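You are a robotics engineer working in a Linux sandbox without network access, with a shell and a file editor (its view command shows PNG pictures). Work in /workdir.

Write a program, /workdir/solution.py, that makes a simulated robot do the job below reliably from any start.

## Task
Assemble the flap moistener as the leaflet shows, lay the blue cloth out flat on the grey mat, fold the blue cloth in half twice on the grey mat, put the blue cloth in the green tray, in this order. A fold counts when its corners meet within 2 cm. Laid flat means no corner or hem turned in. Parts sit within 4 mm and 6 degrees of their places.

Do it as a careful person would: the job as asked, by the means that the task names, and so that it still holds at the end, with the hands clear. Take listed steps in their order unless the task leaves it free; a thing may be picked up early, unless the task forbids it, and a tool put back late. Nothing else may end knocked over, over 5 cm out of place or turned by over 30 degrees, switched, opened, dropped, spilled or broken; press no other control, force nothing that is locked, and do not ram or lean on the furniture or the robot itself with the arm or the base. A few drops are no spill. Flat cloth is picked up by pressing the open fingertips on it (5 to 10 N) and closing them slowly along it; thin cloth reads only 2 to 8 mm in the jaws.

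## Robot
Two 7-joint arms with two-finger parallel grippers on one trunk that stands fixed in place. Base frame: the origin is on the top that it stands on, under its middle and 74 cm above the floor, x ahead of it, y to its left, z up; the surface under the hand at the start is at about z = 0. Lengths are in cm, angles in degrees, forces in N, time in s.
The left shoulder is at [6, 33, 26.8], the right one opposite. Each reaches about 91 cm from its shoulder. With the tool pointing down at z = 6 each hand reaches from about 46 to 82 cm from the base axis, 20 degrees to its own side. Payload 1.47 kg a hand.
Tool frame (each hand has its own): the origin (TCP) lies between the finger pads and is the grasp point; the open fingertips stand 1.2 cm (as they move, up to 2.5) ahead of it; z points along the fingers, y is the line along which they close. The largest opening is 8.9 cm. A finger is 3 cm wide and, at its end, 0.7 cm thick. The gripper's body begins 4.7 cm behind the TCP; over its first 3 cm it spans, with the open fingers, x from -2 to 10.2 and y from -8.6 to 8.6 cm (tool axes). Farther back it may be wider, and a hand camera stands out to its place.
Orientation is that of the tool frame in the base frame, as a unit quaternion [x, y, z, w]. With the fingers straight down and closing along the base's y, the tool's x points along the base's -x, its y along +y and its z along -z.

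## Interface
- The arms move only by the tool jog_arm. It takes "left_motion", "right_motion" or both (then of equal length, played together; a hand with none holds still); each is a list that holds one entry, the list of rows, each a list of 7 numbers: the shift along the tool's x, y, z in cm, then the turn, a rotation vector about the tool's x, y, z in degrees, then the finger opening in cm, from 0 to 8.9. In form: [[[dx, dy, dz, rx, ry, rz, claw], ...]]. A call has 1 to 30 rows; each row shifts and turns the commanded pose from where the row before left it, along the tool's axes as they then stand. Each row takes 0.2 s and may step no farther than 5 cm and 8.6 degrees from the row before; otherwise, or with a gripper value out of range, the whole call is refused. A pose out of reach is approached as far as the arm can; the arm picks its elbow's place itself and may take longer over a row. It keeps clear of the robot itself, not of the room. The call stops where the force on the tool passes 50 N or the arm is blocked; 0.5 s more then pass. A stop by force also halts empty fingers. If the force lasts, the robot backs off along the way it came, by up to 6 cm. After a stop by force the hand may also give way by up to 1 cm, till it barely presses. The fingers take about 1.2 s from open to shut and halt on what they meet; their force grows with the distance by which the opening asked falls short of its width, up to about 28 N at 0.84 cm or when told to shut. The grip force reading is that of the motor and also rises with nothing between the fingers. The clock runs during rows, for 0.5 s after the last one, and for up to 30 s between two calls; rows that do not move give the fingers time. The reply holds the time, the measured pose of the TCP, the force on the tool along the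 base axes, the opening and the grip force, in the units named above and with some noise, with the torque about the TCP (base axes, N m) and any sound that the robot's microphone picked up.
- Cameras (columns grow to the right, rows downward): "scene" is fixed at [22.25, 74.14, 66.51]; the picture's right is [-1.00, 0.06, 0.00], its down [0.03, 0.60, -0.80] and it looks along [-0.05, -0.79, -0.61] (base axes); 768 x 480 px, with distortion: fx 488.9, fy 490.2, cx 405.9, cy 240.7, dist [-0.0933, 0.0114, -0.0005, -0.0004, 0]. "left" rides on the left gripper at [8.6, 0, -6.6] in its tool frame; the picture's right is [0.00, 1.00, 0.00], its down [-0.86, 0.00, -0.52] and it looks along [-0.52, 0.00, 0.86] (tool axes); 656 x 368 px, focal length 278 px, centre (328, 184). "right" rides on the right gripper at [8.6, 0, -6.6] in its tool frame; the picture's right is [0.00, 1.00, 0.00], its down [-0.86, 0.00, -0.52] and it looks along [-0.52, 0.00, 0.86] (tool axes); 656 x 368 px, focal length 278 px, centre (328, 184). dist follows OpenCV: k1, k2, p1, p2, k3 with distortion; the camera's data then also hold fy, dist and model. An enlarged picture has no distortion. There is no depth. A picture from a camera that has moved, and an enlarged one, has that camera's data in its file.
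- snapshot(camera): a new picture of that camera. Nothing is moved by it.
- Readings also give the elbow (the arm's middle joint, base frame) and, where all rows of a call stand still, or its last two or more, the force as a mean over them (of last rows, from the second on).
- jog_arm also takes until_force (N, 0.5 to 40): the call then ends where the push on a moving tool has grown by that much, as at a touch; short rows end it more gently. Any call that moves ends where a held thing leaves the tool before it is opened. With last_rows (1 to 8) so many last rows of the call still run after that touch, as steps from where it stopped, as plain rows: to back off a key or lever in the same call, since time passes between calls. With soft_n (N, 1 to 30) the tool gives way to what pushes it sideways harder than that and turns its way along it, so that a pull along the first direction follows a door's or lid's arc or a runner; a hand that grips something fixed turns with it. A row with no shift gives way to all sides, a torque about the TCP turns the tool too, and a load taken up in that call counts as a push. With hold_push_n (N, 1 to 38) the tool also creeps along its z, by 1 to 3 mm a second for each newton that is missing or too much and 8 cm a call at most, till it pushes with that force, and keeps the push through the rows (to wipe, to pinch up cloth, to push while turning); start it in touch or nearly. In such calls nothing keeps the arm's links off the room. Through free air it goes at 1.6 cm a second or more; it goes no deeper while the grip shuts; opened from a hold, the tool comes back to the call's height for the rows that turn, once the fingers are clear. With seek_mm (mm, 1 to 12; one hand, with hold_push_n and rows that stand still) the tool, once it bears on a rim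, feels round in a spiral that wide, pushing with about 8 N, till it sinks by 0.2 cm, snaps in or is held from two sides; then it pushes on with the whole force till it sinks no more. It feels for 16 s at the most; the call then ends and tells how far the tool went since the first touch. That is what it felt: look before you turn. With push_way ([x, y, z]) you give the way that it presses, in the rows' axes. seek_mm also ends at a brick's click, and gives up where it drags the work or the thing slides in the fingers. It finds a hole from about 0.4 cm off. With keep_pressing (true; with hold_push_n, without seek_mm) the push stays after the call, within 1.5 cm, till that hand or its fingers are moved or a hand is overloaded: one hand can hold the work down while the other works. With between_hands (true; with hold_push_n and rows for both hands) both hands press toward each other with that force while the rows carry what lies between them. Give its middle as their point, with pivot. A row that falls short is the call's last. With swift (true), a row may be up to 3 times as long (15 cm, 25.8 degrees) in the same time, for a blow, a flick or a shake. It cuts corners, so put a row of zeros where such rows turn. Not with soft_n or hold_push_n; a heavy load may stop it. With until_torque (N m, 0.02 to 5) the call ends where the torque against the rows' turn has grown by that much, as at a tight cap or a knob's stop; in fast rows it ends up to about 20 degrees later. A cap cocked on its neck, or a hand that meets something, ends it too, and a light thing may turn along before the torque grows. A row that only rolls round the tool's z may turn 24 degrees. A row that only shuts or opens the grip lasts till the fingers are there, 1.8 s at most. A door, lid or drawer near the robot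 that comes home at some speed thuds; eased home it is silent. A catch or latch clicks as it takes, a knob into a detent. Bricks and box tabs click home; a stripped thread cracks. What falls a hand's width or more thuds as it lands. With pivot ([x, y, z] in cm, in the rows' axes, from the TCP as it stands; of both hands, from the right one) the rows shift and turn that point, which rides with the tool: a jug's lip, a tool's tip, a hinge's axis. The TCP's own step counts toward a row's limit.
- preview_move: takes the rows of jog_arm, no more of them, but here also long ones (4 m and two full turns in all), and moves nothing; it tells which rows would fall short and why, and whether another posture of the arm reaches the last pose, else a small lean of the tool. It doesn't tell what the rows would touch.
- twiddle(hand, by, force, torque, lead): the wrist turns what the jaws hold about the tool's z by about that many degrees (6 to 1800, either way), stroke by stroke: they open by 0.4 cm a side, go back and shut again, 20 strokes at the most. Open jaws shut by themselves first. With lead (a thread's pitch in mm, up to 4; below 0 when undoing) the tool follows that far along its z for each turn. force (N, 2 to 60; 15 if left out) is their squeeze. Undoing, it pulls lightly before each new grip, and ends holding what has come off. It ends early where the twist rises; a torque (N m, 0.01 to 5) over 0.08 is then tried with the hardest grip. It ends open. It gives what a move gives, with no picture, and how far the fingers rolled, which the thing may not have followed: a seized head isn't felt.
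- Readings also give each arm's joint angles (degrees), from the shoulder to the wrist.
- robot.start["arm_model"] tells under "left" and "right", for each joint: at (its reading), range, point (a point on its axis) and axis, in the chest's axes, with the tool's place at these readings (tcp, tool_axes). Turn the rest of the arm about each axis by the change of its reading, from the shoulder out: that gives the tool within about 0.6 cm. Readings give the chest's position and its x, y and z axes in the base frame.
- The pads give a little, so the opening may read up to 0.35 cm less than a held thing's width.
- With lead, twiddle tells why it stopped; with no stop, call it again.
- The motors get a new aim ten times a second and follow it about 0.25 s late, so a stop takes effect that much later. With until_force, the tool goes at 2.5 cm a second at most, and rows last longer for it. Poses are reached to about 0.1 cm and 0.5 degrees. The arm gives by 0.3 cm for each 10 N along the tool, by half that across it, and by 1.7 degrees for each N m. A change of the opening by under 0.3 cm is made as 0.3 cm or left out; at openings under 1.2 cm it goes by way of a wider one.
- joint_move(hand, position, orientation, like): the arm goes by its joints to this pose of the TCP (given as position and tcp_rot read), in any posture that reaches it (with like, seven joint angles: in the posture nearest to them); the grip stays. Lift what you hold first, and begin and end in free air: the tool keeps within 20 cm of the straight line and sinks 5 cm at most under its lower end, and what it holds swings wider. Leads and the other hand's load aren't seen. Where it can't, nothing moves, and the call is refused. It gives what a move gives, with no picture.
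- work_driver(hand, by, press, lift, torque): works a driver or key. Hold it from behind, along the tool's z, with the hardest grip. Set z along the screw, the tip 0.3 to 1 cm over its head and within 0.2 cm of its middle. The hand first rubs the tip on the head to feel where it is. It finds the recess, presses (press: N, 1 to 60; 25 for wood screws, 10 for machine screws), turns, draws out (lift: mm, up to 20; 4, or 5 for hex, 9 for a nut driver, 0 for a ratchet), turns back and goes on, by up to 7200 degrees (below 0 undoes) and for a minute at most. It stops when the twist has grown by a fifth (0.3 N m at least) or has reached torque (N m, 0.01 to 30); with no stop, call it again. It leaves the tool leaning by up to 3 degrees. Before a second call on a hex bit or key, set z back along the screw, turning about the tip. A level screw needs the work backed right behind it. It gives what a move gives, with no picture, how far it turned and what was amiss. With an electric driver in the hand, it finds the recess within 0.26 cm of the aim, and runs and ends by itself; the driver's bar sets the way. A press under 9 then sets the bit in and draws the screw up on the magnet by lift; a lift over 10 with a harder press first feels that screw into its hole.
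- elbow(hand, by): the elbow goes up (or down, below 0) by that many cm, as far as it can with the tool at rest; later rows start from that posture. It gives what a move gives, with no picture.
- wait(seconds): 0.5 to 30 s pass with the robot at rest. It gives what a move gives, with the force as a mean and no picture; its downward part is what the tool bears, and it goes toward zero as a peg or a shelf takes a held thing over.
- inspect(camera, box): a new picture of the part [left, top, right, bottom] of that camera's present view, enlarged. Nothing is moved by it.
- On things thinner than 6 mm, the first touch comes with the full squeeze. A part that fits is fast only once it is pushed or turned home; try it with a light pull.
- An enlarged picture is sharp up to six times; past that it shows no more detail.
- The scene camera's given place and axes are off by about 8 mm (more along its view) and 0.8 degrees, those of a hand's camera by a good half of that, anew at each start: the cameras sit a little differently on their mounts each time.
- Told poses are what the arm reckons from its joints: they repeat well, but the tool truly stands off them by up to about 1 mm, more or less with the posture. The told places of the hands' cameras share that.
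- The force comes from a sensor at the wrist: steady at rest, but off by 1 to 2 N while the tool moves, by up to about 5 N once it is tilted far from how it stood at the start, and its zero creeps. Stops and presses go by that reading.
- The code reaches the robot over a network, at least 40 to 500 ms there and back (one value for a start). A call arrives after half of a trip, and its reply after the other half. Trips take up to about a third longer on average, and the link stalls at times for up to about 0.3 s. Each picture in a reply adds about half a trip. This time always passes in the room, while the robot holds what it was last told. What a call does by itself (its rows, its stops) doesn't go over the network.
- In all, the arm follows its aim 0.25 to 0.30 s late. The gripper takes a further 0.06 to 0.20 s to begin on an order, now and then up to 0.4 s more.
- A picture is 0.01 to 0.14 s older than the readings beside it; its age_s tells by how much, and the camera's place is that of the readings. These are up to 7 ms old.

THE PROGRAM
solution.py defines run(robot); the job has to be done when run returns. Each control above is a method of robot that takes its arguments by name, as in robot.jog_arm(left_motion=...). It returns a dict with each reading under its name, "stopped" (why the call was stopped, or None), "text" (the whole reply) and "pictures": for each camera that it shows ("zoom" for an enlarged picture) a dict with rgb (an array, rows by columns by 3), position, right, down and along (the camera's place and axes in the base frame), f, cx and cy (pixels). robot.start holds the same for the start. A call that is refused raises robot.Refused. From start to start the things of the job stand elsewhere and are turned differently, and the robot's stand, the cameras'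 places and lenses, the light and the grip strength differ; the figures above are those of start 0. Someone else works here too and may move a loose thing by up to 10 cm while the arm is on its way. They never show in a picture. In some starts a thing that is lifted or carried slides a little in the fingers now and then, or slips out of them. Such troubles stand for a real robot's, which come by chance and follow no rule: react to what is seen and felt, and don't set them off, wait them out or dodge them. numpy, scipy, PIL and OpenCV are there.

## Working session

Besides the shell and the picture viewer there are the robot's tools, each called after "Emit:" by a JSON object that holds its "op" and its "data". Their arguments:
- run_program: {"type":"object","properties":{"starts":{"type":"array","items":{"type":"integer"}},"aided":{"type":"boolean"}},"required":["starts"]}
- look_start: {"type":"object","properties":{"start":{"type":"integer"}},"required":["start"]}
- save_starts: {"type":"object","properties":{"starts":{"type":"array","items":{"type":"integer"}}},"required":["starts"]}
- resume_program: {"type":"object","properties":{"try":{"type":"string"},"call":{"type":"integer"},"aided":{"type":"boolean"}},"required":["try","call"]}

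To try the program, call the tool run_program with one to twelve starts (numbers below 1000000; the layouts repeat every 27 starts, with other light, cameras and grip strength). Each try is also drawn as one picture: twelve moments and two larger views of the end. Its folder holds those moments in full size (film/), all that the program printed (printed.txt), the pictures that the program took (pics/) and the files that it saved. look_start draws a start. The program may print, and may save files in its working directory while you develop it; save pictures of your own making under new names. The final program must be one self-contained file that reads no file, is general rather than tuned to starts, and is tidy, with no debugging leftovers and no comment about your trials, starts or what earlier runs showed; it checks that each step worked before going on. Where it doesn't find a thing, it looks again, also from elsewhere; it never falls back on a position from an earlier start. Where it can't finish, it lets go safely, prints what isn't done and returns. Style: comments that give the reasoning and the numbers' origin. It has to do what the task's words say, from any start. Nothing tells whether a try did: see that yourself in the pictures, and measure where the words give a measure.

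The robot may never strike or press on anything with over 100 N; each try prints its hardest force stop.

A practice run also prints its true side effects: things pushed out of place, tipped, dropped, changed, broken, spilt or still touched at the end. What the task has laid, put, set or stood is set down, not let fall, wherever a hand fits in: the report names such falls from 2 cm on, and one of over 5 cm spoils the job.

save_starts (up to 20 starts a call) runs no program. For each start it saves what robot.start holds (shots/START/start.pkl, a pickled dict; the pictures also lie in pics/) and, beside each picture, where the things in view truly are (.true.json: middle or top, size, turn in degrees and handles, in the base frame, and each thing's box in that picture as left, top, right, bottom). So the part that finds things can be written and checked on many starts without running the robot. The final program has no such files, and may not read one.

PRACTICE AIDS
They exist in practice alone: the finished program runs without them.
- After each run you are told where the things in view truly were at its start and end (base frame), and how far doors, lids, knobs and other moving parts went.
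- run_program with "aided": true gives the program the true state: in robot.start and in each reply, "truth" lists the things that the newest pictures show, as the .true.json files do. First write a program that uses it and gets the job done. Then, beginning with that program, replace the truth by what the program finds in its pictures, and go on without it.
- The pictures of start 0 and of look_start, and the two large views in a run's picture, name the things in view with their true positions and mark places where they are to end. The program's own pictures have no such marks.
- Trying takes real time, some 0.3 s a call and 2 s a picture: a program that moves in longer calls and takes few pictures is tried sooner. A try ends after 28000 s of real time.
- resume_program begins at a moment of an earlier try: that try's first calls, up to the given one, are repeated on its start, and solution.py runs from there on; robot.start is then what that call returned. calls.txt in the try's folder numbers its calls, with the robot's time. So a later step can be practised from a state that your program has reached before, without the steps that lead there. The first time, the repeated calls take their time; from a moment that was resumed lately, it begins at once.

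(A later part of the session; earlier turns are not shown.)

```bash
cd /workdir; cat src/j_cloth.py
```

```text
# ---------------------------------------------------------------------------------------------
# Handling the cloth
# ---------------------------------------------------------------------------------------------

CLOTH_HOVER = 9.0        # clear of the crumpled cloth, which stands up to 6.5 high
HOLDING = 0.05           # the jaws read 0.00 when empty, about 0.1 on one layer
FIRM = 0.14              # and 0.16 or more on a tuft, which holds much better
LAYER = 0.16             # a layer's thickness under a fingertip, from the wrist's torque
# A pinch is the jaws' opening, and how far inside the cloth's edge the inner finger stands.
CORNER_PINCH = (3.0, 3.3)
WIDEST = 8.0             # jaws that are pressed down wide open cannot open further to shed the cloth


class Grip:
    """A place to pinch. The inner finger stays there while the outer one gathers the cloth.

    With both fingers on the cloth (`layers` is 0), or with pads that rock, only the uppermost
    layer comes up. To get them all, the outer finger has to scrape along the top beside them.
    """

    CREEP = 1.0      # a second try opens wider, and goes this much farther in for each cm of that

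    def __init__(self, edge, inward, pinch, layers=0, lean=(0.0, 0.0)):
        self.opening, self.depth = pinch
        self.inward, self.xy, self.lean = inward, edge + inward * self.depth, np.array(lean)
        self.sides, self.layers = (heading(inward) + 90, heading(inward) - 90), layers

    @classmethod
    def on(cls, corner):
        """A pinch creases the cloth for good, so it takes no more of a corner than it must."""
        return cls(corner.xy + corner.inward * max(corner.cut - 1.0, 0), corner.inward, CORNER_PINCH)

    def hold(self):
        """Where the fingertips are once they have shut."""
        return self.xy

    def dip(self, opening):
        """The outward lean that has one fingertip (0.7 thick) on the layers and one on the top."""
        return min(np.degrees(self.layers * LAYER / (opening + 0.7)), 10.0)

    def spots(self, side):
        """Over the place, and down on it."""
        xy = self.xy - self.inward * self.opening / 2
        return (Spot(xy, CLOTH_HOVER, side, self.opening, self.lean),
                Spot(xy - unit(self.lean) * 0.8, 0, side, self.opening,
                     self.lean - self.inward * self.dip(self.opening), self.layers > 0))

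    def closing(self, p, r, opening):
        """The poses, 3 to a centimetre, in which the jaws shut about the inner fingertip."""
        def to_inner(gap):
            return np.array([0, np.sign(r[:2, 1] @ self.inward) * (gap + 0.7) / 2, tip_lead(opening)])

        path, inner = [], p + r @ to_inner(opening)
        for gap in (opening, *np.linspace(opening, 0, int(3 * opening)), 0):
            leaning = turn(at(left_of(self.inward), 0), self.dip(self.opening) - self.dip(gap)) @ r
            path.append((inner - leaning @ to_inner(gap), leaning, gap))
        return path


class Ridge(Grip):
    """A pinch astride a line: both fingers move in, so that the line comes up as its crest."""

    CREEP = 0.0

    def __init__(self, xy, across):
        super().__init__(xy, across, (4.0, 2.0))

    def hold(self):
        return self.xy - self.inward * self.depth

    def closing(self, p, r, opening):
        return [(p + r[:, 2] * (tip_lead(opening) - tip_lead(gap)), r, gap)
                for gap in (opening, *np.linspace(opening, 0, int(3 * opening)), 0)]


class ClothHands:
    """What the hands can do with the cloth: see it, pinch it, lead it and let it go."""

    def __init__(self, rig, mat, centre):
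        self.rig, self.mat, self.centre = rig, mat, np.array(centre[:2])
        self.arms, self.planner = list(rig.arms.values()), Planner(rig)
        self.doubted = False                   # whether the last pinch was called off
        self.searches = itertools.cycle([mat[:2] + 22 * way(angle) for angle in (270, 0, 135)])

    def masked(self, view):
        """The view less the moistener's well, which is as blue as the cloth."""
        well = self.rig.obstacles["well"]
        view.hide(well.centre + (well.corners() - well.centre) * 1.3)
        return view

    def look(self, size=30.0, level=0.2):
        """The cloth's outline, from as many views as it takes to see all round it."""
        views, outline, distance = [], None, 46.0
        for _ in range(4):
            area = Box(self.centre, self.mat[2], size, size, 0).corners()[::2]
            try:
                views.insert(0, self.masked(self.rig.look_down(
                    area, distance, size < 30 and not views, views[0].pose()[0] if views else None)))
            except Trouble:
                distance = 52.0 if distance < 50 else 38.0
                continue
            outline, whole = trace_cloth(views, self.centre, 36, level)
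            if outline is None:
                outline, distance = trace_cloth(views, (28, 0), 72, level)[0], 56.0
            if outline is not None:
                shift, self.centre = dist(outline.centre, self.centre), outline.centre
                if whole and shift < distance / 4:
                    break
        if outline is None:
            if views:
                self.centre = next(self.searches)
            raise Trouble("the cloth is not to be seen")
        return outline

    def touch(self, arm, p):
        self.rig.move(arm, p - 0.8 * UP, step=0.3, until_force=3)

    def still_there(self, arm, outline):
        """Whether the cloth near this hand lies as it was seen: someone may have moved it."""
        view, near = self.masked(self.rig.look(arm)), outline.loop[::3]
        out = -left_of(np.roll(near, -2, axis=0) - np.roll(near, 2, axis=0))
        out *= 1.6 / np.linalg.norm(out, axis=1, keepdims=True)
        inside = (near - out)[np.linalg.norm(near - arm.p[:2], axis=1) < 9]
        outside = (near + out)[np.linalg.norm(near - arm.p[:2], axis=1) < 6]
        right = []
        for points, blue in ((inside, True), (outside, False)):
            pixels = view.project(np.c_[points, np.full(len(points), 0.2)])
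            # Seen from so low, the cloth shines and is only half as blue.
            seen = view.sample(navy(view), pixels[None])[0] > CLOTH_BLUE / 2
            right.append((seen == blue)[view.shows(pixels)])
        return all(len(r) < 6 or np.mean(r) > least for r, least in zip(right, (0.4, 0.3)))

    def pinch(self, grips, poses, outline):
        """Go to the first two stations, press the open fingertips on the cloth and close them."""
        rig, downs = self.rig, poses[1]
        self.planner.approach(poses)
        rig.move_both([{arm: (p + 2.5 * UP, r, claw) for arm, (p, r, claw) in downs.items()}])
        for arm in downs:
            self.touch(arm, downs[arm][0])
        # If the outline was just seen anew after such a doubt, the better view has the say.
        self.doubted = not self.doubted and not self.still_there(arm, outline)
        if self.doubted:
            raise Trouble("the cloth has been moved")
        for arm in downs:
            self.gather(arm, grips[arm], downs[arm], (0.0, 0.6, 1.2))

    def gather(self, arm, grip, down, widenings):
        """Shut the jaws along the cloth; again from a wider opening as long as the hold is weak."""
        p, r, opening = down
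        for wider in widenings:
            if wider:
                creep = at(grip.inward, 0) * grip.CREEP * wider
                self.rig.move(arm, p + 1.2 * UP, r, opening + wider)
                self.rig.move(arm, arm.aim_p + creep)
                self.touch(arm, p + creep)
            self.rig.jog({arm: grip.closing(arm.aim_p, arm.aim_r, arm.claw)}, hold_push_n=8)
            if arm.opening > FIRM:
                break
        if arm.opening < HOLDING:
            raise Trouble(f"the {arm.name} hand does not catch the cloth")

    def lead(self, poses, step=3.0):
        """Take the holding hands through these stations."""
        stopped = self.rig.move_both(poses, step)
        if stopped or any(arm.opening < HOLDING for arm in poses[0]):
            raise Trouble(stopped or "the cloth slipped out of the fingers")

    def release(self, arms, away=None):
        """Open these hands and lift them off the cloth, on to the station `away` if one is given."""
        rig = self.rig
        if any(arm.claw < 3 for arm in arms):
            rig.jog({arm: [(arm.aim_p, arm.aim_r, max(arm.claw, 3.0))] for arm in arms})
        for arm in arms:
            arm.busy = False
        claws = {arm: min(arm.claw + 0.8, FULL_OPEN) for arm in arms}
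        stations = [{arm: (arm.aim_p - 4 * arm.aim_r[:, 2], arm.aim_r, claws[arm]) for arm in arms}]
        if away is not None:
            stations.append({arm: (*away[arm][:2], claws[arm]) for arm in arms})
        with contextlib.suppress(Trouble):
            rig.move_both(stations, 4.0)
        for arm in arms:
            rig.withdraw(arm, 6.0)

    def stroke(self, corner, inward, depth):
        """One fingertip holds the cloth `depth` inside a corner. The other brushes out over the
        corner and rests on its tip, as a crease yields only slowly. False if no hand gets there."""
        place, narrow, wide = corner + inward * depth, 1.3, min(depth - 1.1, WIDEST)
        found = self.planner.one_hand([
            (0, [Spot(place - inward * gap / 2, z, side, gap)
                 for gap, z in ((narrow, 7), (narrow, 0), (wide, 0), (wide, 7))])
            for side in (heading(inward) + 90, heading(inward) - 90)])
        if found is None:
            return False
        arm, poses, _ = found
        self.planner.approach(poses)
        # A lean of 3 degrees puts the push on the inner finger, one of -1 on the outer.
        count, level = int(2 * (wide - narrow)), poses[1][arm][1]
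        gaps = [narrow, *np.linspace(narrow, wide, count), *[wide] * 18]
        leans = [3, *np.linspace(3, 1.5, count), *[-1] * 18]
        path = []
        for gap, lean in zip(gaps, leans):
            r = turn(at(left_of(inward), 0), lean) @ level
            inner = (0, np.sign(r[:2, 1] @ inward) * gap / 2, tip_lead(gap))
            path.append((at(place, 0) - r @ inner, r, gap))
        self.rig.move(arm, path[0][0] + 2.5 * UP, path[0][1])
        self.touch(arm, path[0][0])
        offset = arm.aim_p - path[0][0]
        self.rig.jog({arm: [(p + offset, r, gap) for p, r, gap in path]}, hold_push_n=4)
        self.release([arm], poses[-1])
        return True

    def cure(self, outline, corner):
        """Stroke a corner of the flat cloth whose tip is missing; False if no hand gets there."""
        cut = -outline.depth(corner)
        edge = outline.loop[np.linalg.norm(outline.loop - corner, axis=1).argmin()]
        # A flap's tip lies mirrored in its crease, and the stroke has to begin beyond it.
        inward = unit(unit(outline.centre - corner) + unit(edge - corner) * np.clip(cut - 1.5, 0, 2))
        return self.stroke(corner, inward, max(2 * cut + 2.5, 6.5))

    def slide(self, outline, goal, swing):
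        """Slide the cloth's middle to `goal`, and turn it, with the open fingertips pressed on it.

        They press near the edge that leads, so as to draw the cloth rather than push it, and so
        far to the side that the pull itself turns it (0.38 sides is a square's mean radius).
        For a large turn they press in the middle, which only a folded cloth stands.
        """
        middle = outline.quad().mean(axis=0)
        onward, ways, spin = unit(goal - middle), [], abs(swing) > 25
        aside = np.clip(-0.38 ** 2 * outline.area * np.radians(swing) / (dist(goal, middle) + 1), -8, 8)
        leads = [onward * ahead + left_of(onward) * aside for ahead in np.arange(18, 0, -0.5)]
        lead = next((lead for lead in leads if not spin and min(
            outline.depth(middle + lead + left_of(onward) * s) for s in (-5, 5)) > 2), np.zeros(2))
        for share, side in itertools.product((1, 0.7, 0.4, 0), range(0, 360, 90)):
            ways.append((1 - share + side % 180 / 200, [
                Spot(middle + (goal - middle) * s + way(heading(lead) + swing * s) * np.hypot(*lead) * share,
                     z, heading(onward) + side + swing * s, WIDEST)
                for s, z in ((0, 7), (0, 0), (0.5, 0), (1, 0), (1, 7))]))
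        found = self.planner.one_hand(ways, -2.0)
        if found is None:
            raise Trouble("no hand can slide the cloth")
        arm, poses, _ = found
        self.planner.approach(poses)
        p, r, _ = poses[1][arm]
        self.rig.move(arm, p + 2.5 * UP, r)
        self.touch(arm, p)
        path, offset = [(arm.aim_p, arm.aim_r, WIDEST)], arm.aim_p - p
        for end, end_r, _ in (pose[arm] for pose in poses[2:4]):
            count = int(max(dist(end + offset, path[-1][0]), abs(swing) / 9)) + 1
            path += self.rig.line(path[-1], (end + offset, end_r, WIDEST), count=count)
        self.rig.jog({arm: path}, hold_push_n=4)
        self.centre = goal
        self.release([arm], poses[-1])


class Drape:
    """A shape in which two hands lay the cloth down, drawing it after them.

    They hold it `held_in` behind its leading edge, and end `low` over the top with the jaws
    turned by `twist`.
    """

    def __init__(self, width, depth, held_in, twist=0.0, low=0.6):
        self.width, self.depth, self.held_in, self.twist, self.low = width, depth, held_in, twist, low
        self.hang = depth - held_in


SQUARE = Drape(CLOTH_SIDE, CLOTH_SIDE, CORNER_PINCH[1] / np.sqrt(2), twist=45.0)
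TRIANGLE = Drape(38.0, 23.0, 1.0)
HALF = Drape(CLOTH_SIDE, CLOTH_SIDE / 2, 1.0, low=1.0)


class Spreader(ClothHands):
    """Lays the cloth out.

    Hung from one point, its lowest point is a corner. Trailed so over the mat, it shows two
    opposite corners; drawn taut by those, it lies down as a triangle whose short sides are hems;
    drawn taut by a hem, it lies down flat.
    """

    def __init__(self, rig, mat, centre):
        super().__init__(rig, mat, centre)
        self.home = mat[:2]                    # the cloth is spread near here
        self.head = None                       # where it was let go, if it was last trailed
        self.widest, self.stuck, self.trails = 0.0, 0, 0

    def ease(self, xy):
        """0 where a hand can come straight down; below that, by how many cm it is hemmed in."""
        point = at(xy, 1)[None]
        return min(0, dist(xy, (0, 0)) - 17, *(dist(xy, arm.base) - 22 for arm in self.arms),
                   *(thing.distance(point)[0] - 7 for thing in self.rig.obstacles.values()))

    def on_mat(self, along, across):
        """The point this far from the mat's middle along it, and across it toward the wall."""
        back = self.rig.obstacles["wall"].normal
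        return self.mat[:2] + along * left_of(back) + across * back

    def room_for(self, quad):
        """How far a cloth that covered this rectangle would be from everything else."""
        cover = cover_of(quad, 11)
        return self.rig.free(np.c_[cover, np.full(len(cover), 0.5)])

    def beds(self, drape):
        """Places to lay the square or the triangle, best first: (cost, middle, travel heading).

        The hands' next work will be at its corners, so those have to be easy to get at.
        """
        beds = []
        for u, v, toward in itertools.product(range(-18, 19, 3), range(-9, 28, 3),
                                              range(0, 360, 90 if drape is SQUARE else 45)):
            middle, toward = self.on_mat(u, v), self.mat[2] + toward
            room = self.room_for(rectangle_at(middle, way(toward), drape.depth, drape.width))
            if room > 0:
                corners = rectangle_at(middle, way(toward), drape.depth - 4, drape.width - 4)
                if drape is TRIANGLE:
                    corners[[0, 3]] = corners[[0, 3]].mean(axis=0)
                beds.append((dist(middle, self.home) / 20 + max(3 - room, 0) / 2
                             - sum(map(self.ease, corners)) / 3, middle, toward))
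        return sorted(beds, key=lambda bed: bed[0])[:80]

    def abreast(self, middle, across, span, z, cameras, twist=0.0):
        """A station of both hands; `across` is the heading from the right one to the left one.

        With a twist of 45 the jaws close along the diagonals of a cloth that lies to the left
        of that heading.
        """
        return {arm: Spot(middle + sign * way(across) * span / 2, z, across + camera + sign * twist)
                for arm, sign, camera in zip(self.arms, (1, -1), cameras)}

    def laying(self, drape, bed, across, cameras, run_up, span):
        """Stations from hanging to lying. The way follows the curve in which the cloth trails
        over the mat, so that it is drawn a little all the while and its corners straighten.
        They touch down at a shallow angle: a steep one turns them under."""
        hang, toward = drape.hang, way(bed[2])
        end = bed[1] + toward * (drape.depth / 2 - drape.held_in)
        twist = drape.twist * np.sign(way(across + 90) @ -toward)
        return [self.abreast(end - toward * back, across, span - 0.4 * share, z, cameras, twist * share)
                for back, z, share in (
                    (hang + run_up, hang + 4, 0), (hang + run_up - 1, hang + 0.5, 0),
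                    (hang - 3, hang - 4, 0), (0.45 * hang, 0.55 * hang, 0.2), (3, 4.5, 0.8),
                    (0, drape.low, 1))]

    def lifting(self, holds, hanging, cameras):
        """Stations from holds {arm: (point, side)} to the station where the cloth hangs."""
        (left, _), (right, _) = (holds[arm] for arm in self.arms)
        high = [hanging[arm].tip for arm in self.arms]
        across, middle = heading(left - right), (left + right)[:2] / 2
        swing, goal = wrap(heading(high[0] - high[1]) - across), (high[0] + high[1])[:2] / 2
        span = min(dist(left, right) - 1.0, dist(*high))
        first = self.abreast(middle, across, span, max(left[2], 12), cameras)
        return [{arm: Spot(spot.tip, spot.tip[2], spot.side + wrap(holds[arm][1] - spot.side) / 2)
                 for arm, spot in first.items()},
                self.abreast((middle + goal) / 2, across + swing / 2, span, max(left[2], 26), cameras),
                self.abreast(goal, across + swing, span, high[0][2], cameras)]

    def best_bed(self, drape, beds, holds, span, inside=0, before=(), floor=-9.0):
        """(score, poses, how to lay) for hands that hold the cloth at these places.

        `inside` is above 0 if the cloth had better lie to the left of the way from the right hand
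        to the left one, and its size is what the other side costs.
        """
        best, plan = (floor, None, None), self.planner.plan
        start = heading(holds[self.arms[0]][0] - holds[self.arms[1]][0])
        choices = [[c for c in (0, 180) if abs(wrap(holds[arm][1] - start - c)) < 100]
                   for arm in self.arms]
        options = []
        for bed, sense, run_up in itertools.product(beds, (90, -90), (8, 4)):
            swing = abs(wrap(bed[2] + sense - start))
            cost = bed[0] + swing / 300 + (8 - run_up) / 10 + abs(inside) * (inside * sense < 0)
            if swing < 125:
                options.append((cost, bed, bed[2] + sense, run_up))
        for cost, bed, across, run_up in sorted(options, key=lambda option: option[0]):
            for cameras in itertools.product(*choices):
                if 2.0 - cost < best[0] + 0.2:
                    return best
                lay = self.laying(drape, bed, across, cameras, run_up, span)
                below = np.linspace(*(at(spot.tip, 3) for spot in lay[0].values()), 9)
                if self.rig.free(below) < 1.5 or plan(lay[::-1], best[0] + cost + 0.1)[1] is None:
                    continue
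                score, poses = plan([*before, *self.lifting(holds, lay[0], cameras), *lay],
                                    best[0] + cost + 0.1)
                if poses is not None and self.planner.passable(poses):
                    best = (score - cost, poses, (drape, bed, across, cameras, run_up))
        return best

    def best_lift(self, drape, beds, options, span, floor):
        """(score, poses, grips, how to lay) for the best of these (inside, left grip, right grip)."""
        best = (floor, None, None, None)
        for inside, *both in options:
            grips = dict(zip(self.arms, both))
            for sides in itertools.product(*(grip.sides for grip in both)):
                down = [dict(zip(self.arms, spots)) for spots in zip(*map(Grip.spots, both, sides))]
                if self.planner.plan(down, max(best[0], -1.0))[1] is not None:
                    holds = {arm: (at(grips[arm].hold(), 0), side) for arm, side in zip(self.arms, sides)}
                    score, poses, how = self.best_bed(drape, beds, holds, span, inside, down, best[0])
                    if poses is not None:
                        best = (score, poses, grips, how)
        return best

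    def stretch(self, across):
        """Draw the hands apart until the cloth is taut; returns the span that it then has."""
        left, right = self.arms
        slack = (right.force - left.force)[:2] @ way(across) / 2
        for _ in range(4):
            count = int((39 - dist(left.tips(), right.tips())) / 0.8)
            self.rig.jog({arm: [(arm.aim_p + at(way(across), 0) * sign * 0.4 * (k + 1), arm.aim_r, 0)
                                for k in range(max(count, 1))]
                          for arm, sign in ((left, 1), (right, -1))}, until_force=2.5)
            pull = (right.force - left.force)[:2] @ way(across) / 2 - slack
            if min(left.opening, right.opening) < HOLDING:
                break
            if pull > 0.6:
                # The cloth gives by about 0.8 cm for each newton.
                return dist(left.tips(), right.tips()) - 0.8 * min(pull, 2.0) + 0.2
        raise Trouble("the cloth does not come taut")

    def spread(self, outline, first, last, drape, turn_over=False):
        """Take two corners, draw them taut and lay the cloth from them; False if the hands cannot."""
        keep, ends = -3.0 if turn_over else 0.5 * (drape is SQUARE), (Grip.on(first), Grip.on(last))
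        _, poses, grips, how = self.best_lift(
            drape, self.beds(drape), [(keep, *ends[::-1]), (-keep, *ends)], drape.width - 4.2, -9.0)
        if poses is None:
            return False
        self.pinch(grips, poses, outline)
        self.lead(poses[2:5], 4.0)
        span = self.stretch(how[2])
        poses = self.planner.plan(self.laying(*how, span), -3.0)[1]
        # The span tells whether the two corners are neighbours or opposite ones.
        held = SQUARE if span < CLOTH_SIDE else TRIANGLE
        if poses is None or held is not drape or not self.planner.passable(poses):
            holds = {arm: (arm.tips(), side_of(arm.r)) for arm in self.arms}
            _, poses, how = self.best_bed(held, self.beds(held), holds, span)
            if poses is None:
                raise Trouble("the hands have no room to lay the cloth")
        self.lay(poses, how[1])
        return True

    def lay(self, poses, bed):
        self.lead(poses, 2.0)
        self.centre = bed[1]
        self.release(self.arms, poses[-3])

    def trailing(self, arm, tip, side, before=()):
        """(score, poses) for lifting the cloth from there and trailing it, 40 cm long, on the top.

        It is to lie crosswise before the robot, with one end handy for each arm.
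        """
        lines, best = [], (-9.0, None)
        for u, v, slant, sense in itertools.product((-8, -4, 0, 4, 8), range(-12, 25, 6),
                                                    (-40, -20, 0, 20, 40), (90, -90)):
            middle, onward = self.on_mat(u, v), way(sense + slant)
            start, end = middle - onward * 21, middle + onward * 19
            if self.rig.free(np.linspace(at(start, 1), at(end, 1), 9)) > 6:
                lines.append((abs(v) / 25 + abs(u) / 50 + abs(slant) / 80 + dist(tip[:2], start) / 100
                              - (self.ease(start + 3 * onward) + self.ease(end)) / 3, start, onward))
        for cost, start, onward in sorted(lines, key=lambda line: line[0])[:60]:
            for swing in (0, 60, -60):
                if 2.0 - cost - abs(swing) / 200 < best[0] + 0.2:
                    continue
                spots = [*before, Spot(tip, max(tip[2], 14), side),
                         Spot((tip[:2] + start) / 2, max(tip[2], 30), side + swing / 2),
                         *(Spot(start + onward * s, z, side + swing)
                           for s, z in ((0, 39), (14, 28), (28, 14), (38, 4), (40, 1)))]
                score, poses = self.planner.plan([{arm: spot} for spot in spots], best[0] + cost)
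                if poses is not None and self.planner.passable(poses):
                    best = max(best, (score - cost - abs(swing) / 200, poses), key=lambda b: b[0])
        return best

    def lay_trail(self, arm, poses):
        self.lead(poses, 3.5)
        self.head = arm.tips()[:2]
        self.centre = (self.head + poses[-5][arm][0][:2]) / 2
        self.release([arm], poses[-3])

    def trail(self, outline, skip, loose):
        """Take the likeliest of the cloth's own corners, but for the first few, and trail it."""
        def promise(corner):
            if self.head is not None:
                return dist(corner.xy, self.head)
            return (min(*corner.legs, 7) / 7 - corner.oddness()
                    + dist(corner.xy, outline.centre) / 8 + corner.xy @ loose)

        corners = sorted(outline.corners, key=promise, reverse=True)
        for corner in corners[skip:] + corners[:skip]:
            grip = Grip.on(corner)
            _, poses, arm = max(((*self.trailing(arm, at(grip.xy, 0), side, grip.spots(side)), arm)
                                 for arm in self.arms for side in grip.sides
                                 if self.planner.plan([{arm: s} for s in grip.spots(side)])[1]),
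                                key=lambda option: option[0], default=(0, None, None))
            if poses is not None:
                self.pinch({arm: grip}, poses, outline)
                return self.lay_trail(arm, poses[2:])
        raise Trouble("no hand can take the cloth where it lies")

    def put_down(self):
        """After trouble: let go of the cloth, first trailing it on the top if it hangs."""
        self.planner.refresh()
        busy = [arm for arm in self.arms if arm.busy]
        high = [arm for arm in busy if arm.opening > HOLDING and arm.claw == 0 and arm.tips()[2] > 6]
        if len(busy) > len(high[:1]):
            self.release([arm for arm in busy if arm not in high[:1]])
        for arm in high[:1]:
            with contextlib.suppress(Trouble):
                poses = self.trailing(arm, arm.tips(), side_of(arm.r))[1]
                if poses is not None:
                    self.rig.make_way(self.rig.other(arm), np.vstack(
                        [self.rig.bulk(arm, arm.posture(*pose[arm][:2])) for pose in poses]))
                    self.lay_trail(arm, poses)
            if arm.busy:
                with contextlib.suppress(Trouble):
                    self.rig.move(arm, at(arm.aim_p, 4), step=2, until_force=5)
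                self.release([arm])
        self.rig.regroup()

    def overhang(self, points):
        """How far these points stand out over the mat's edges."""
        local = (np.asarray(points) - self.mat[:2]) @ turn(UP, self.mat[2])[:2, :2]
        return float((np.abs(local) - np.divide(MAT_SIZE, 2)).max())

    def smooth(self, outline, least):
        """Work at the corners of which more than `least` is missing; False if nothing was done.

        Where the hands cannot get at one, the cloth is slid to a place where they can.
        """
        flawed = [corner for corner in outline.quad() if -outline.depth(corner) > least]
        missed = [corner for corner in flawed if not self.cure(outline, corner)]
        if not flawed or len(missed) < len(flawed):
            return bool(flawed)
        shifts = [bed[1] - outline.centre for bed in self.beds(SQUARE) if dist(bed[1], outline.centre) > 4]
        if shifts:
            self.slide(outline, outline.centre + min(shifts, key=lambda shift: np.hypot(*shift) / 8 - sum(
                self.ease(corner + shift) for corner in missed)), 0)
        return bool(shifts)

    def open_out(self, outline, loose):
        """One step toward lying flat: spread the cloth by two corners, or else trail it by one.

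        If it is known to be folded, `loose` points to where its own corners lie.
        """
        share, ends = outline.area / CLOTH_SIDE ** 2, outline.ends()
        length, self.stuck = dist(ends[0].xy, ends[1].xy), self.stuck + 1
        if share > min(self.widest + 0.05, 0.8):
            self.widest, self.stuck = share, 0
        if self.head is not None and length > 31:
            pairs = [(*ends, TRIANGLE)]
        elif share > 0.9:
            # A tip that no stroke brings out is tucked under. Held, and with the cloth turned
            # over, it comes to lie on top.
            hems = sorted(outline.hems()[:4], key=lambda hem: -max(hem[1].cut, hem[2].cut))
            pairs = [(a, b, SQUARE) for _, a, b in hems]
        elif self.head is None and share > 0.33 and self.stuck < 3:
            pairs = [(a, b, SQUARE) for doubt, a, b in outline.hems()[:4]
                     if doubt < 1 + share and (a.xy + b.xy - 2 * outline.centre) @ loose >= 0]
        else:
            pairs = []
        if any(self.spread(outline, *pair, share > 0.9) for pair in pairs):
            self.head, self.trails = None, 0
        else:
            # A folded cloth can be trailed to and fro by its creases for ever: break that round.
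            self.widest, self.stuck, self.trails = 0.0, 0, self.trails + 1
            self.trail(outline, int(self.trails % 3 == 0 and length < 31), loose)
```

```bash
cd /workdir; cat src/k_fold.py src/m_run.py
```

```text
# ---------------------------------------------------------------------------------------------
# Folding the cloth
# ---------------------------------------------------------------------------------------------

# The more layers a pinch is to take, the more cloth it needs to get the undermost off the mat.
PAIR_PINCH = (7.0, 5.2)          # two corners that lie on each other
CREASE_PINCH = (4.2, 2.8)        # along a crease
CARRY_PINCH = (3.5, 2.5)         # across a crease
AMPLE = 1.3                      # a plan with this score needs no bettering


def size_after(ways):
    """The cloth's extent after these folds: along the first one's direction, and across it."""
    return CLOTH_SIDE / np.array([1 + (len(ways) > 0), 1 + (len(ways) > 1)])


def turned(vectors, angle):
    return [way(heading(vector) + angle) for vector in vectors]


class Folder(Spreader):
    """Folds the flat cloth twice and puts it in the tray.

    For the first fold both hands lift it by its middle line and lay it down again, so that
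    the halves hang level by themselves. For the second they take one end over to the other.
    `ways` are the directions of the folds made so far; the four corners end in the direction of
    their sum.
    """

    # A held corner's way over to the opposite one, as shares of the length, of the height that a
    # taut cloth would allow and of the tilt. Staying under that height spares the lower half.
    ARC = ((0.11, 0.4, 0), (0.22, 0.68, 0.15), (0.48, 0.92, 0.4), (0.72, 0.75, 0.7),
           (0.92, 0.3, 0.95), (1, 0, 1))
    # Tilted outward by 35 degrees at the end, the jaws lay the pinched tip down pointing the
    # right way. Where there is no room for that, they tilt less or askew: (cost, outward, aside).
    TILTS = sorted(((35 - tilt) / 35 + abs(aside) / 80, tilt, aside)
                   for tilt in (35, 23, 12, 0) for aside in (0, 14, -14, 28, -28))

    def __init__(self, rig, mat, centre):
        super().__init__(rig, mat, centre)
        self.half_beds = []
        self.begin([])

    def begin(self, ways):
        """Note that the cloth has these folds now, and that nothing has been done to it since."""
        self.ways, self.strokes, self.slides, self.cut = ways, 0, 0, 0.0
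        self.was_on_mat = self.carried = False

    # ---- plans ----

    def plan_halving(self, quad, floor):
        """(score, poses, grips, how to lay) for lifting the flat cloth by a middle line.

        If it lies a little askew, the lines that halve the angles of its diagonals serve best.
        """
        middle, options = quad.mean(axis=0), []
        for k in range(4):
            along = unit(unit(quad[k] - middle) + unit(quad[k - 1] - middle))
            hems = [((a + b) / 2 - middle) @ along for a, b in (quad[[k, k - 1]], quad[[k - 2, k - 3]])]
            options.append((0, Ridge(middle + along * (hems[0] - 2), left_of(along)),
                            Ridge(middle + along * (hems[1] + 2), left_of(along))))
        span = min(dist(left.xy, right.xy) for _, left, right in options)
        return self.best_lift(HALF, self.half_beds, options, round(span, 1), floor)

    def grip_at(self, quad, index, out, crease):
        """The grip on a corner of the halved cloth, which is to be folded toward `out`."""
        corner, middle = quad[index], quad.mean(axis=0)
        edges = [unit(quad[k % 4] - corner) for k in (index + 1, index - 1)]
        if (corner - middle) @ crease < 0:
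            return Grip(corner, unit(sum(edges)), PAIR_PINCH, 1.8)
        # At the crease the jaws close along it. The hands are 11 cm apart: this one leans away.
        along, across = sorted(edges, key=lambda edge: -abs(edge @ out))
        return Grip(corner + across * 1.8, along, CREASE_PINCH, 2, crease * 18)

    def arc(self, grip, goal, side, tilt):
        """The spots of a hand that lays one corner on another, lets go and backs off."""
        # As the pinch relaxes, the corner creeps on by some 0.3 cm.
        out, low = -goal.inward, 2.0
        end, lean = goal.xy - out * 0.3, grip.lean + tilt @ np.array([out, left_of(out)])
        swing, radius = wrap(heading(out) - heading(grip.inward)), dist(grip.xy, end) / 2
        spots = [Spot(grip.xy + (end - grip.xy) * share, low + height * (radius - low),
                      side + swing * share, 0, grip.lean + (lean - grip.lean) * part, share == 1)
                 for share, height, part in self.ARC]
        back = from_rotvec(at(left_of(lean), 0)) @ UP * 3
        return [*grip.spots(side), *spots, Spot(end, low - 0.4, side + swing, 1.5, lean, True),
                Spot(end + back[:2], low + back[2], side + swing, 1.5, lean, True),
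                Spot(end + back[:2], 9, side + swing, 1.5, lean / 2)]

    def arcs(self, arm, grip, goal, floor):
        """(cost, spots) of the best few arcs on which this hand could take that corner over."""
        found = []
        for side in grip.sides:
            if self.planner.plan([{arm: grip.spots(side)[1]}], floor)[1]:
                arcs = ((cost, self.arc(grip, goal, side, tilt)) for cost, *tilt in self.TILTS)
                found += itertools.islice((
                    (cost, spots) for cost, spots in arcs
                    if self.planner.plan([{arm: spot} for spot in spots[7:10]], floor + cost)[1]), 5)
        return found

    def plan_fold(self, quad, crease, floor):
        """(score, poses, grips, direction) of the best second fold."""
        best = (floor, None, None, None)
        for out in [out for out in normals_of(quad) if abs(out @ crease) < 0.5]:
            order, grips = np.argsort(quad @ out), [self.grip_at(quad, k, out, crease) for k in range(4)]
            goals = {held: next(k for k in order[2:] if (k - held) % 2) for held in order[:2]}
            folded = np.array([(corner + quad[goals.get(k, k)]) / 2 for k, corner in enumerate(quad)])
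            astray = 6 * self.off_mat(folded)
            for held in (order[:2], order[1::-1]) if best[0] + astray < AMPLE else ():
                choices = []
                for arm, k in zip(self.arms, held):
                    choices.append(self.arcs(arm, grips[k], grips[goals[k]], best[0] + astray)
                                   if all(choices) else [])
                for (a, left), (b, right) in sorted(itertools.product(*choices),
                                                    key=lambda pair: pair[0][0] + pair[1][0]):
                    cost = astray + max(a, b) + min(a, b) / 2
                    spots = [dict(zip(self.arms, both)) for both in zip(left, right)]
                    if self.planner.plan(spots[7:8], best[0] + cost + 0.05)[1] is None:
                        continue
                    score, poses = self.planner.plan(spots, best[0] + cost + 0.05)
                    if poses is not None and self.planner.passable(poses):
                        best = (score - cost, poses, dict(zip(self.arms, (grips[k] for k in held))), out)
        return best

    def plan_carry(self, quad, ways, floor):
        """(score, poses, grips, direction) for one hand to take the cloth to the tray.

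        Held by the middle of the second crease, all four layers hang alike and cannot shift. They
        are drawn in over the tray's rim, so that the corners trail and do not stub on its floor.
        """
        best, tray = (floor, None, None, None), self.rig.obstacles["tray"]
        crease = quad[np.argsort(quad @ ways[1])[:2]].mean(axis=0)
        grip = Grip(crease - 0.3 * ways[0], ways[1], CARRY_PINCH, 1)
        hang, ahead = CLOTH_SIDE / 2 - grip.depth, CLOTH_SIDE / 4 - grip.depth
        rim = ahead + tray.half[0]
        for arm, side in itertools.product(self.arms, grip.sides):
            lifting = [*grip.spots(side), Spot(grip.xy + grip.inward, 5, side),
                       Spot(grip.xy + grip.inward * hang * 0.6, hang + 4, side)]
            most, lift = self.planner.plan([{arm: spot} for spot in lifting], best[0] + 0.05)
            for onward in map(way, heading(tray.axes[:, 0]) + np.arange(0, 360, 90)) if lift else ():
                end = tray.centre[:2] + onward * ahead
                swing = wrap(heading(onward) - heading(-grip.inward))
                laying = [Spot(end - onward * back, z, side + swing) for back, z in (
                    (rim + 5, hang + 7), (rim + 4, hang + 1), (rim - 2, hang - 1), (hang - 2.4, 7),
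                    (5.3, 4.5), (2.3, 3.5), (0, 1.0))]
                edge = np.array([at(end - onward * (rim + 4) + left_of(onward) * s, 2) for s in (-7, 0, 7)])
                score, lay = self.planner.plan([{arm: spot} for spot in laying], best[0] + 0.05)
                score = min(score, most) - abs(swing) / 400 + min(self.rig.free(edge) - 1, 0) / 2
                if lay is not None and score > best[0]:
                    best = (score, lift + lay, {arm: grip}, onward)
        return best

    def plan_next(self, quad, ways, floor):
        if len(ways) == 2:
            return self.plan_carry(quad, ways, floor)
        return self.plan_fold(quad, -ways[0], floor) if ways else self.plan_halving(quad, floor)

    def off_mat(self, quad):
        """The share of a rectangle that does not lie on the mat."""
        local = (cover_of(quad, 24) - self.mat[:2]) @ turn(UP, self.mat[2])[:2, :2]
        return float(np.mean((np.abs(local) > np.divide(MAT_SIZE, 2)).any(axis=1)))

    def places(self, ways, now):
        """(cost, corners, ways) of the places on and round the mat that have room for the cloth.

        The flat cloth cannot be turned by much, so it has to keep in line with the mat.
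        """
        options = []
        for u, v, angle in itertools.product(range(-20, 21, 2), range(-12, 21, 2),
                                             range(0, 360, 45) if ways else (-15, 0, 15)):
            middle, toward = self.on_mat(u, v), self.mat[2] + angle
            place = rectangle_at(middle, way(toward), *size_after(ways))
            swing, room = wrap(toward - heading(ways[0])) if ways else 0, self.room_for(place)
            if room > -0.3:
                options.append((3 * self.off_mat(place) + dist(middle, now) / 100 + max(1.5 - room, 0) / 3
                                + (abs(swing) / 300 if ways else abs(angle) / 50),
                                place, turned(ways, swing)))
        return sorted(options, key=lambda option: option[0])

    def site(self, ways, now, floor=-6.0):
        """(corners, ways) at the place that best suits the next step; None if none beats `floor`.

        Where the robot stands close to the mat, the part that is to be lifted may have to
        overhang it.
        """
        best = (floor, None)
        for cost, place, new_ways in self.places(ways, now):
            least = max(best[0] + cost + 0.15, -2.5)
            if least > AMPLE or cost > 2.2:
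                break
            score, poses = self.plan_next(place, new_ways, least)[:2]
            if poses is not None:
                best = (score - cost, (place, new_ways))
        return best[1]

    def lay_out_plans(self):
        """Choose where the halved cloth is to be laid, and from that where the flat one is."""
        site = self.site([way(0)], self.mat[:2])
        goal, ways = (site[0].mean(axis=0), site[1]) if site else (self.mat[:2], [way(self.mat[2])])
        self.half_beds = sorted((
            (4 * self.off_mat(place) + 0.3 * (self.overhang(place) > -1) + dist(place.mean(axis=0), goal) / 40
             + abs(wrap(heading(new[0]) - heading(ways[0]), 180)) / 300, place.mean(axis=0), heading(-new[0]))
            for _, place, new in self.places(ways, goal)), key=lambda bed: bed[0])[:150]
        site = self.site([], self.mat[:2])
        self.home = site[0].mean(axis=0) if site else self.mat[:2]

    # ---- moves ----

    def halve(self, outline, poses, grips, how):
        """Both hands lift the flat cloth by its middle line and lay it down with that ahead."""
        self.pinch(grips, poses, outline)
        self.begin([])
        self.lead(poses[2:4], 2.0)
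        self.lay(poses[4:], how[1])
        self.begin([-way(how[1][2])])

    def mirrored(self, poses, grips, out):
        """The stations over the arc, shifted so that what was pinched off its planned place
        lands mirrored in the fold."""
        misses = {arm: arm.tips()[:2] - grip.xy for arm, grip in grips.items()}
        return [{arm: (p + at(misses[arm] - 2 * share * (misses[arm] @ out) * out, 0), r, claw)
                 for arm, (p, r, claw) in pose.items()}
                for pose, share in zip(poses[2:], [share for share, _, _ in self.ARC] + [1] * 3)]

    def left_behind(self, arm, grip):
        """Whether a layer still lies where this hand has just lifted a corner from."""
        view = self.masked(self.rig.look(arm))
        pixels = view.project(np.array([at(grip.xy - grip.inward * s, 0.15) for s in (1, 1.5, 2)]))
        return np.sum((view.sample(navy(view), pixels[None])[0] > CLOTH_BLUE) & view.shows(pixels)) > 1

    def fold(self, outline, poses, grips, out):
        """Both hands take one end of the halved cloth and lay it on the other."""
        rig, quad = self.rig, outline.quad()
        self.pinch(grips, poses, outline)
        pair = max(grips, key=lambda arm: grips[arm].depth)
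        for wider in (0.5, 1.0, None):
            lying = {arm: (arm.aim_p + 0.5 * UP, arm.aim_r, 0) for arm in grips}
            arc = self.mirrored(poses, grips, out)
            self.lead(arc[:1], 2.0)
            if not self.left_behind(pair, grips[pair]):
                break
            self.lead([lying], 2.0)
            if wider is None:
                raise Trouble("the lower corner does not come up")
            self.gather(pair, grips[pair], poses[1][pair], [wider])
        self.begin([*self.ways, out])
        self.centre = quad.mean(axis=0) + out * np.ptp(quad @ out) / 4
        self.lead(arc[1:-3], 2.0)
        # The jaws open only a little, and slowly, so that they do not flick the corners.
        rig.jog({arm: rig.line((arm.aim_p, arm.aim_r, 0), pose, count=4) + [pose] * 2
                 for arm, pose in arc[-3].items()})
        for arm in self.arms:
            arm.busy = False
        rig.move_both(arc[-2:-1], 1.0)
        rig.move_both(arc[-1:])

    def carry(self, outline, poses, grips, onward):
        """One hand takes the folded cloth and draws it down into the tray."""
        arm, ways = next(iter(grips)), self.ways
        self.pinch(grips, poses[:4], outline)
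        self.begin([])
        self.lead(poses[2:4], 2.0)
        hanging = np.array([(x, 0, z, 2.0) for x in (-6, 0, 6) for z in (6, 13)])
        self.rig.travel(arm, *poses[4][arm], load=hanging)
        self.centre = self.rig.obstacles["tray"].centre[:2]
        self.lead(poses[5:], 1.5)
        self.release([arm])
        self.begin(turned(ways, heading(onward) - heading(-ways[1])))
        self.was_on_mat = self.carried = True

    def bring(self, outline, place, ways):
        """Slide the cloth to this place; the first time, to the nearest one wholly on the mat."""
        if not self.was_on_mat:
            place, ways = next((option[1:] for option in self.places(ways, place.mean(axis=0))
                                if self.overhang(option[1]) < -0.7), (place, ways))
        swing = (wrap(heading(ways[0]) - heading(self.ways[0])) if ways else
                 wrap(heading(normals_of(place)[0]) - heading(normals_of(outline.quad())[0]), 90))
        self.slides += 1
        self.slide(outline, place.mean(axis=0), swing)
        self.ways = ways

    # ---- checks ----

    def misfit(self, outline):
        """By how much the outline's worst side differs from that of the cloth as it should lie."""
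        quad = outline.quad()
        first = self.ways[0] if self.ways else normals_of(quad)[0]
        edges = np.roll(quad, -1, axis=0) - quad
        wanted = [size_after(self.ways)[int(abs(unit(edge) @ first) < 0.7)] for edge in edges]
        return float(np.abs(sides_of(quad) - wanted).max())

    def neaten(self, outline):
        """Smooth the corners that may be curled; False once there is no more to be done."""
        if not self.ways:
            # A flat corner shows up to 0.6 short, and one with an old crease in it a little more.
            # The strokes go on while they help.
            cut, before = -min(map(outline.depth, outline.quad())), self.cut
            helps = self.strokes < 2 or (self.strokes < 5 and (cut < before - 0.25 or cut < 1.45))
            self.cut, worked = cut, helps and self.smooth(outline, min(0.8 + 0.15 * self.strokes, 1.2))
        else:
            # A curl in an upper layer does not show in the outline, so the pinched pair is stroked.
            corner = max(outline.quad(), key=lambda corner: corner @ sum(self.ways))
            worked = (len(self.ways) == 2 and not self.strokes
                      and self.stroke(corner, unit(outline.centre - corner), 7.5))
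        self.strokes += worked
        return worked

    def step(self):
        """Look at the cloth and do the one thing that it needs next; True once it is in the tray."""
        folds = len(self.ways)
        outline = self.look((34, 29.9, 22)[folds], (0.2, 0.4, 0.7)[folds] + 0.4 * self.carried)
        quad, share = outline.quad(), outline.area / size_after(self.ways).prod()
        self.ways = [max(normals_of(quad), key=lambda normal: normal @ old) for old in self.ways]
        misfit, cut = self.misfit(outline), -min(map(outline.depth, quad))
        if share > 0.88 and misfit < 1.8 and self.neaten(outline):
            return False
        if share < 0.93 or misfit > (1.5, LIMIT, LIMIT)[folds] or cut > (1.2, 2.5, 2.5)[folds]:
            loose = sum(self.ways, np.zeros(2))
            self.begin([])
            self.open_out(outline, loose)
            return False
        if folds == 2:
            tray = find_tray(self.rig, [])
            self.planner.refresh()
            if self.carried and tray.inside(quad).min() > 1.0:
                return True
        self.was_on_mat |= self.overhang(quad) < (0.3 if self.slides < 2 else 1.5)
        score, *plan = self.plan_next(quad, self.ways, -2.5)
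        # A slide has to be worth its while, and more so each time.
        enough = score - 3 * self.off_mat(quad) + 0.4 * (1 + self.slides) ** 2
        better = None if self.carried else self.site(
            self.ways, outline.centre, enough if self.was_on_mat and plan[0] else -6.0)
        if better is not None:
            self.bring(outline, *better)
        elif plan[0] is None:
            raise Trouble("the hands have no room for the cloth's next step")
        else:
            (self.halve, self.fold, self.carry)[folds](outline, *plan)
        return False

    def put_away(self):
        self.planner.refresh()
        self.lay_out_plans()
        for _ in range(ROUNDS):
            try:
                if self.step():
                    return
            except Trouble as trouble:
                print(f"cloth: {trouble}; looking again")
                self.put_down()
        raise Trouble("the cloth is not folded in the tray")


ROUNDS = 50
LIMIT = 1.1



# ---------------------------------------------------------------------------------------------
# The job
# ---------------------------------------------------------------------------------------------

def find_heap(rig, mat, views):
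    """The box round the crumpled cloth, as the survey shows it or else as closer views do."""
    for bearing in range(0, 360, 90):
        heap = patch(views, navy, 0.9, 3.3, 70)
        if heap is not None:
            return heap
        views = views + [rig.look_down(Box(mat[:2] + 15 * way(bearing), 0, 20, 20, 0).corners()[::2], 50)]
    raise Trouble("the cloth is not to be seen")


def hands_clear(rig):
    """Set down whatever is still held, and lift both hands well off the things."""
    for arm in rig.arms.values():
        if arm.busy:
            with contextlib.suppress(Trouble):
                rig.move(arm, at(arm.aim_p, min(arm.aim_p[2], 3)), step=0.5, until_force=4)
            rig.jog({arm: [(arm.aim_p, arm.aim_r, min(arm.opening + 2, FULL_OPEN))]})
        arm.busy = False
        rig.withdraw(arm, 15.0)


def run(robot):
    rig = Rig(robot)
    undone = ["assemble the flap moistener", "lay the cloth flat, fold it and put it in the tray"]
    try:
        mat, views = survey(rig)
        find_tray(rig, views)
        assembly = Assembly(rig, mat, views)
        rig.obstacles["cloth"] = find_heap(rig, mat, views)
        assembly.build()
        undone.pop(0)
        Folder(rig, mat, rig.obstacles.pop("cloth").centre).put_away()
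        undone.pop(0)
    except (Trouble, robot.Refused) as trouble:
        print(f"Giving up: {trouble}.")
    hands_clear(rig)
    print("Not done: " + "; ".join(undone) + "." if undone else "Done.")
```

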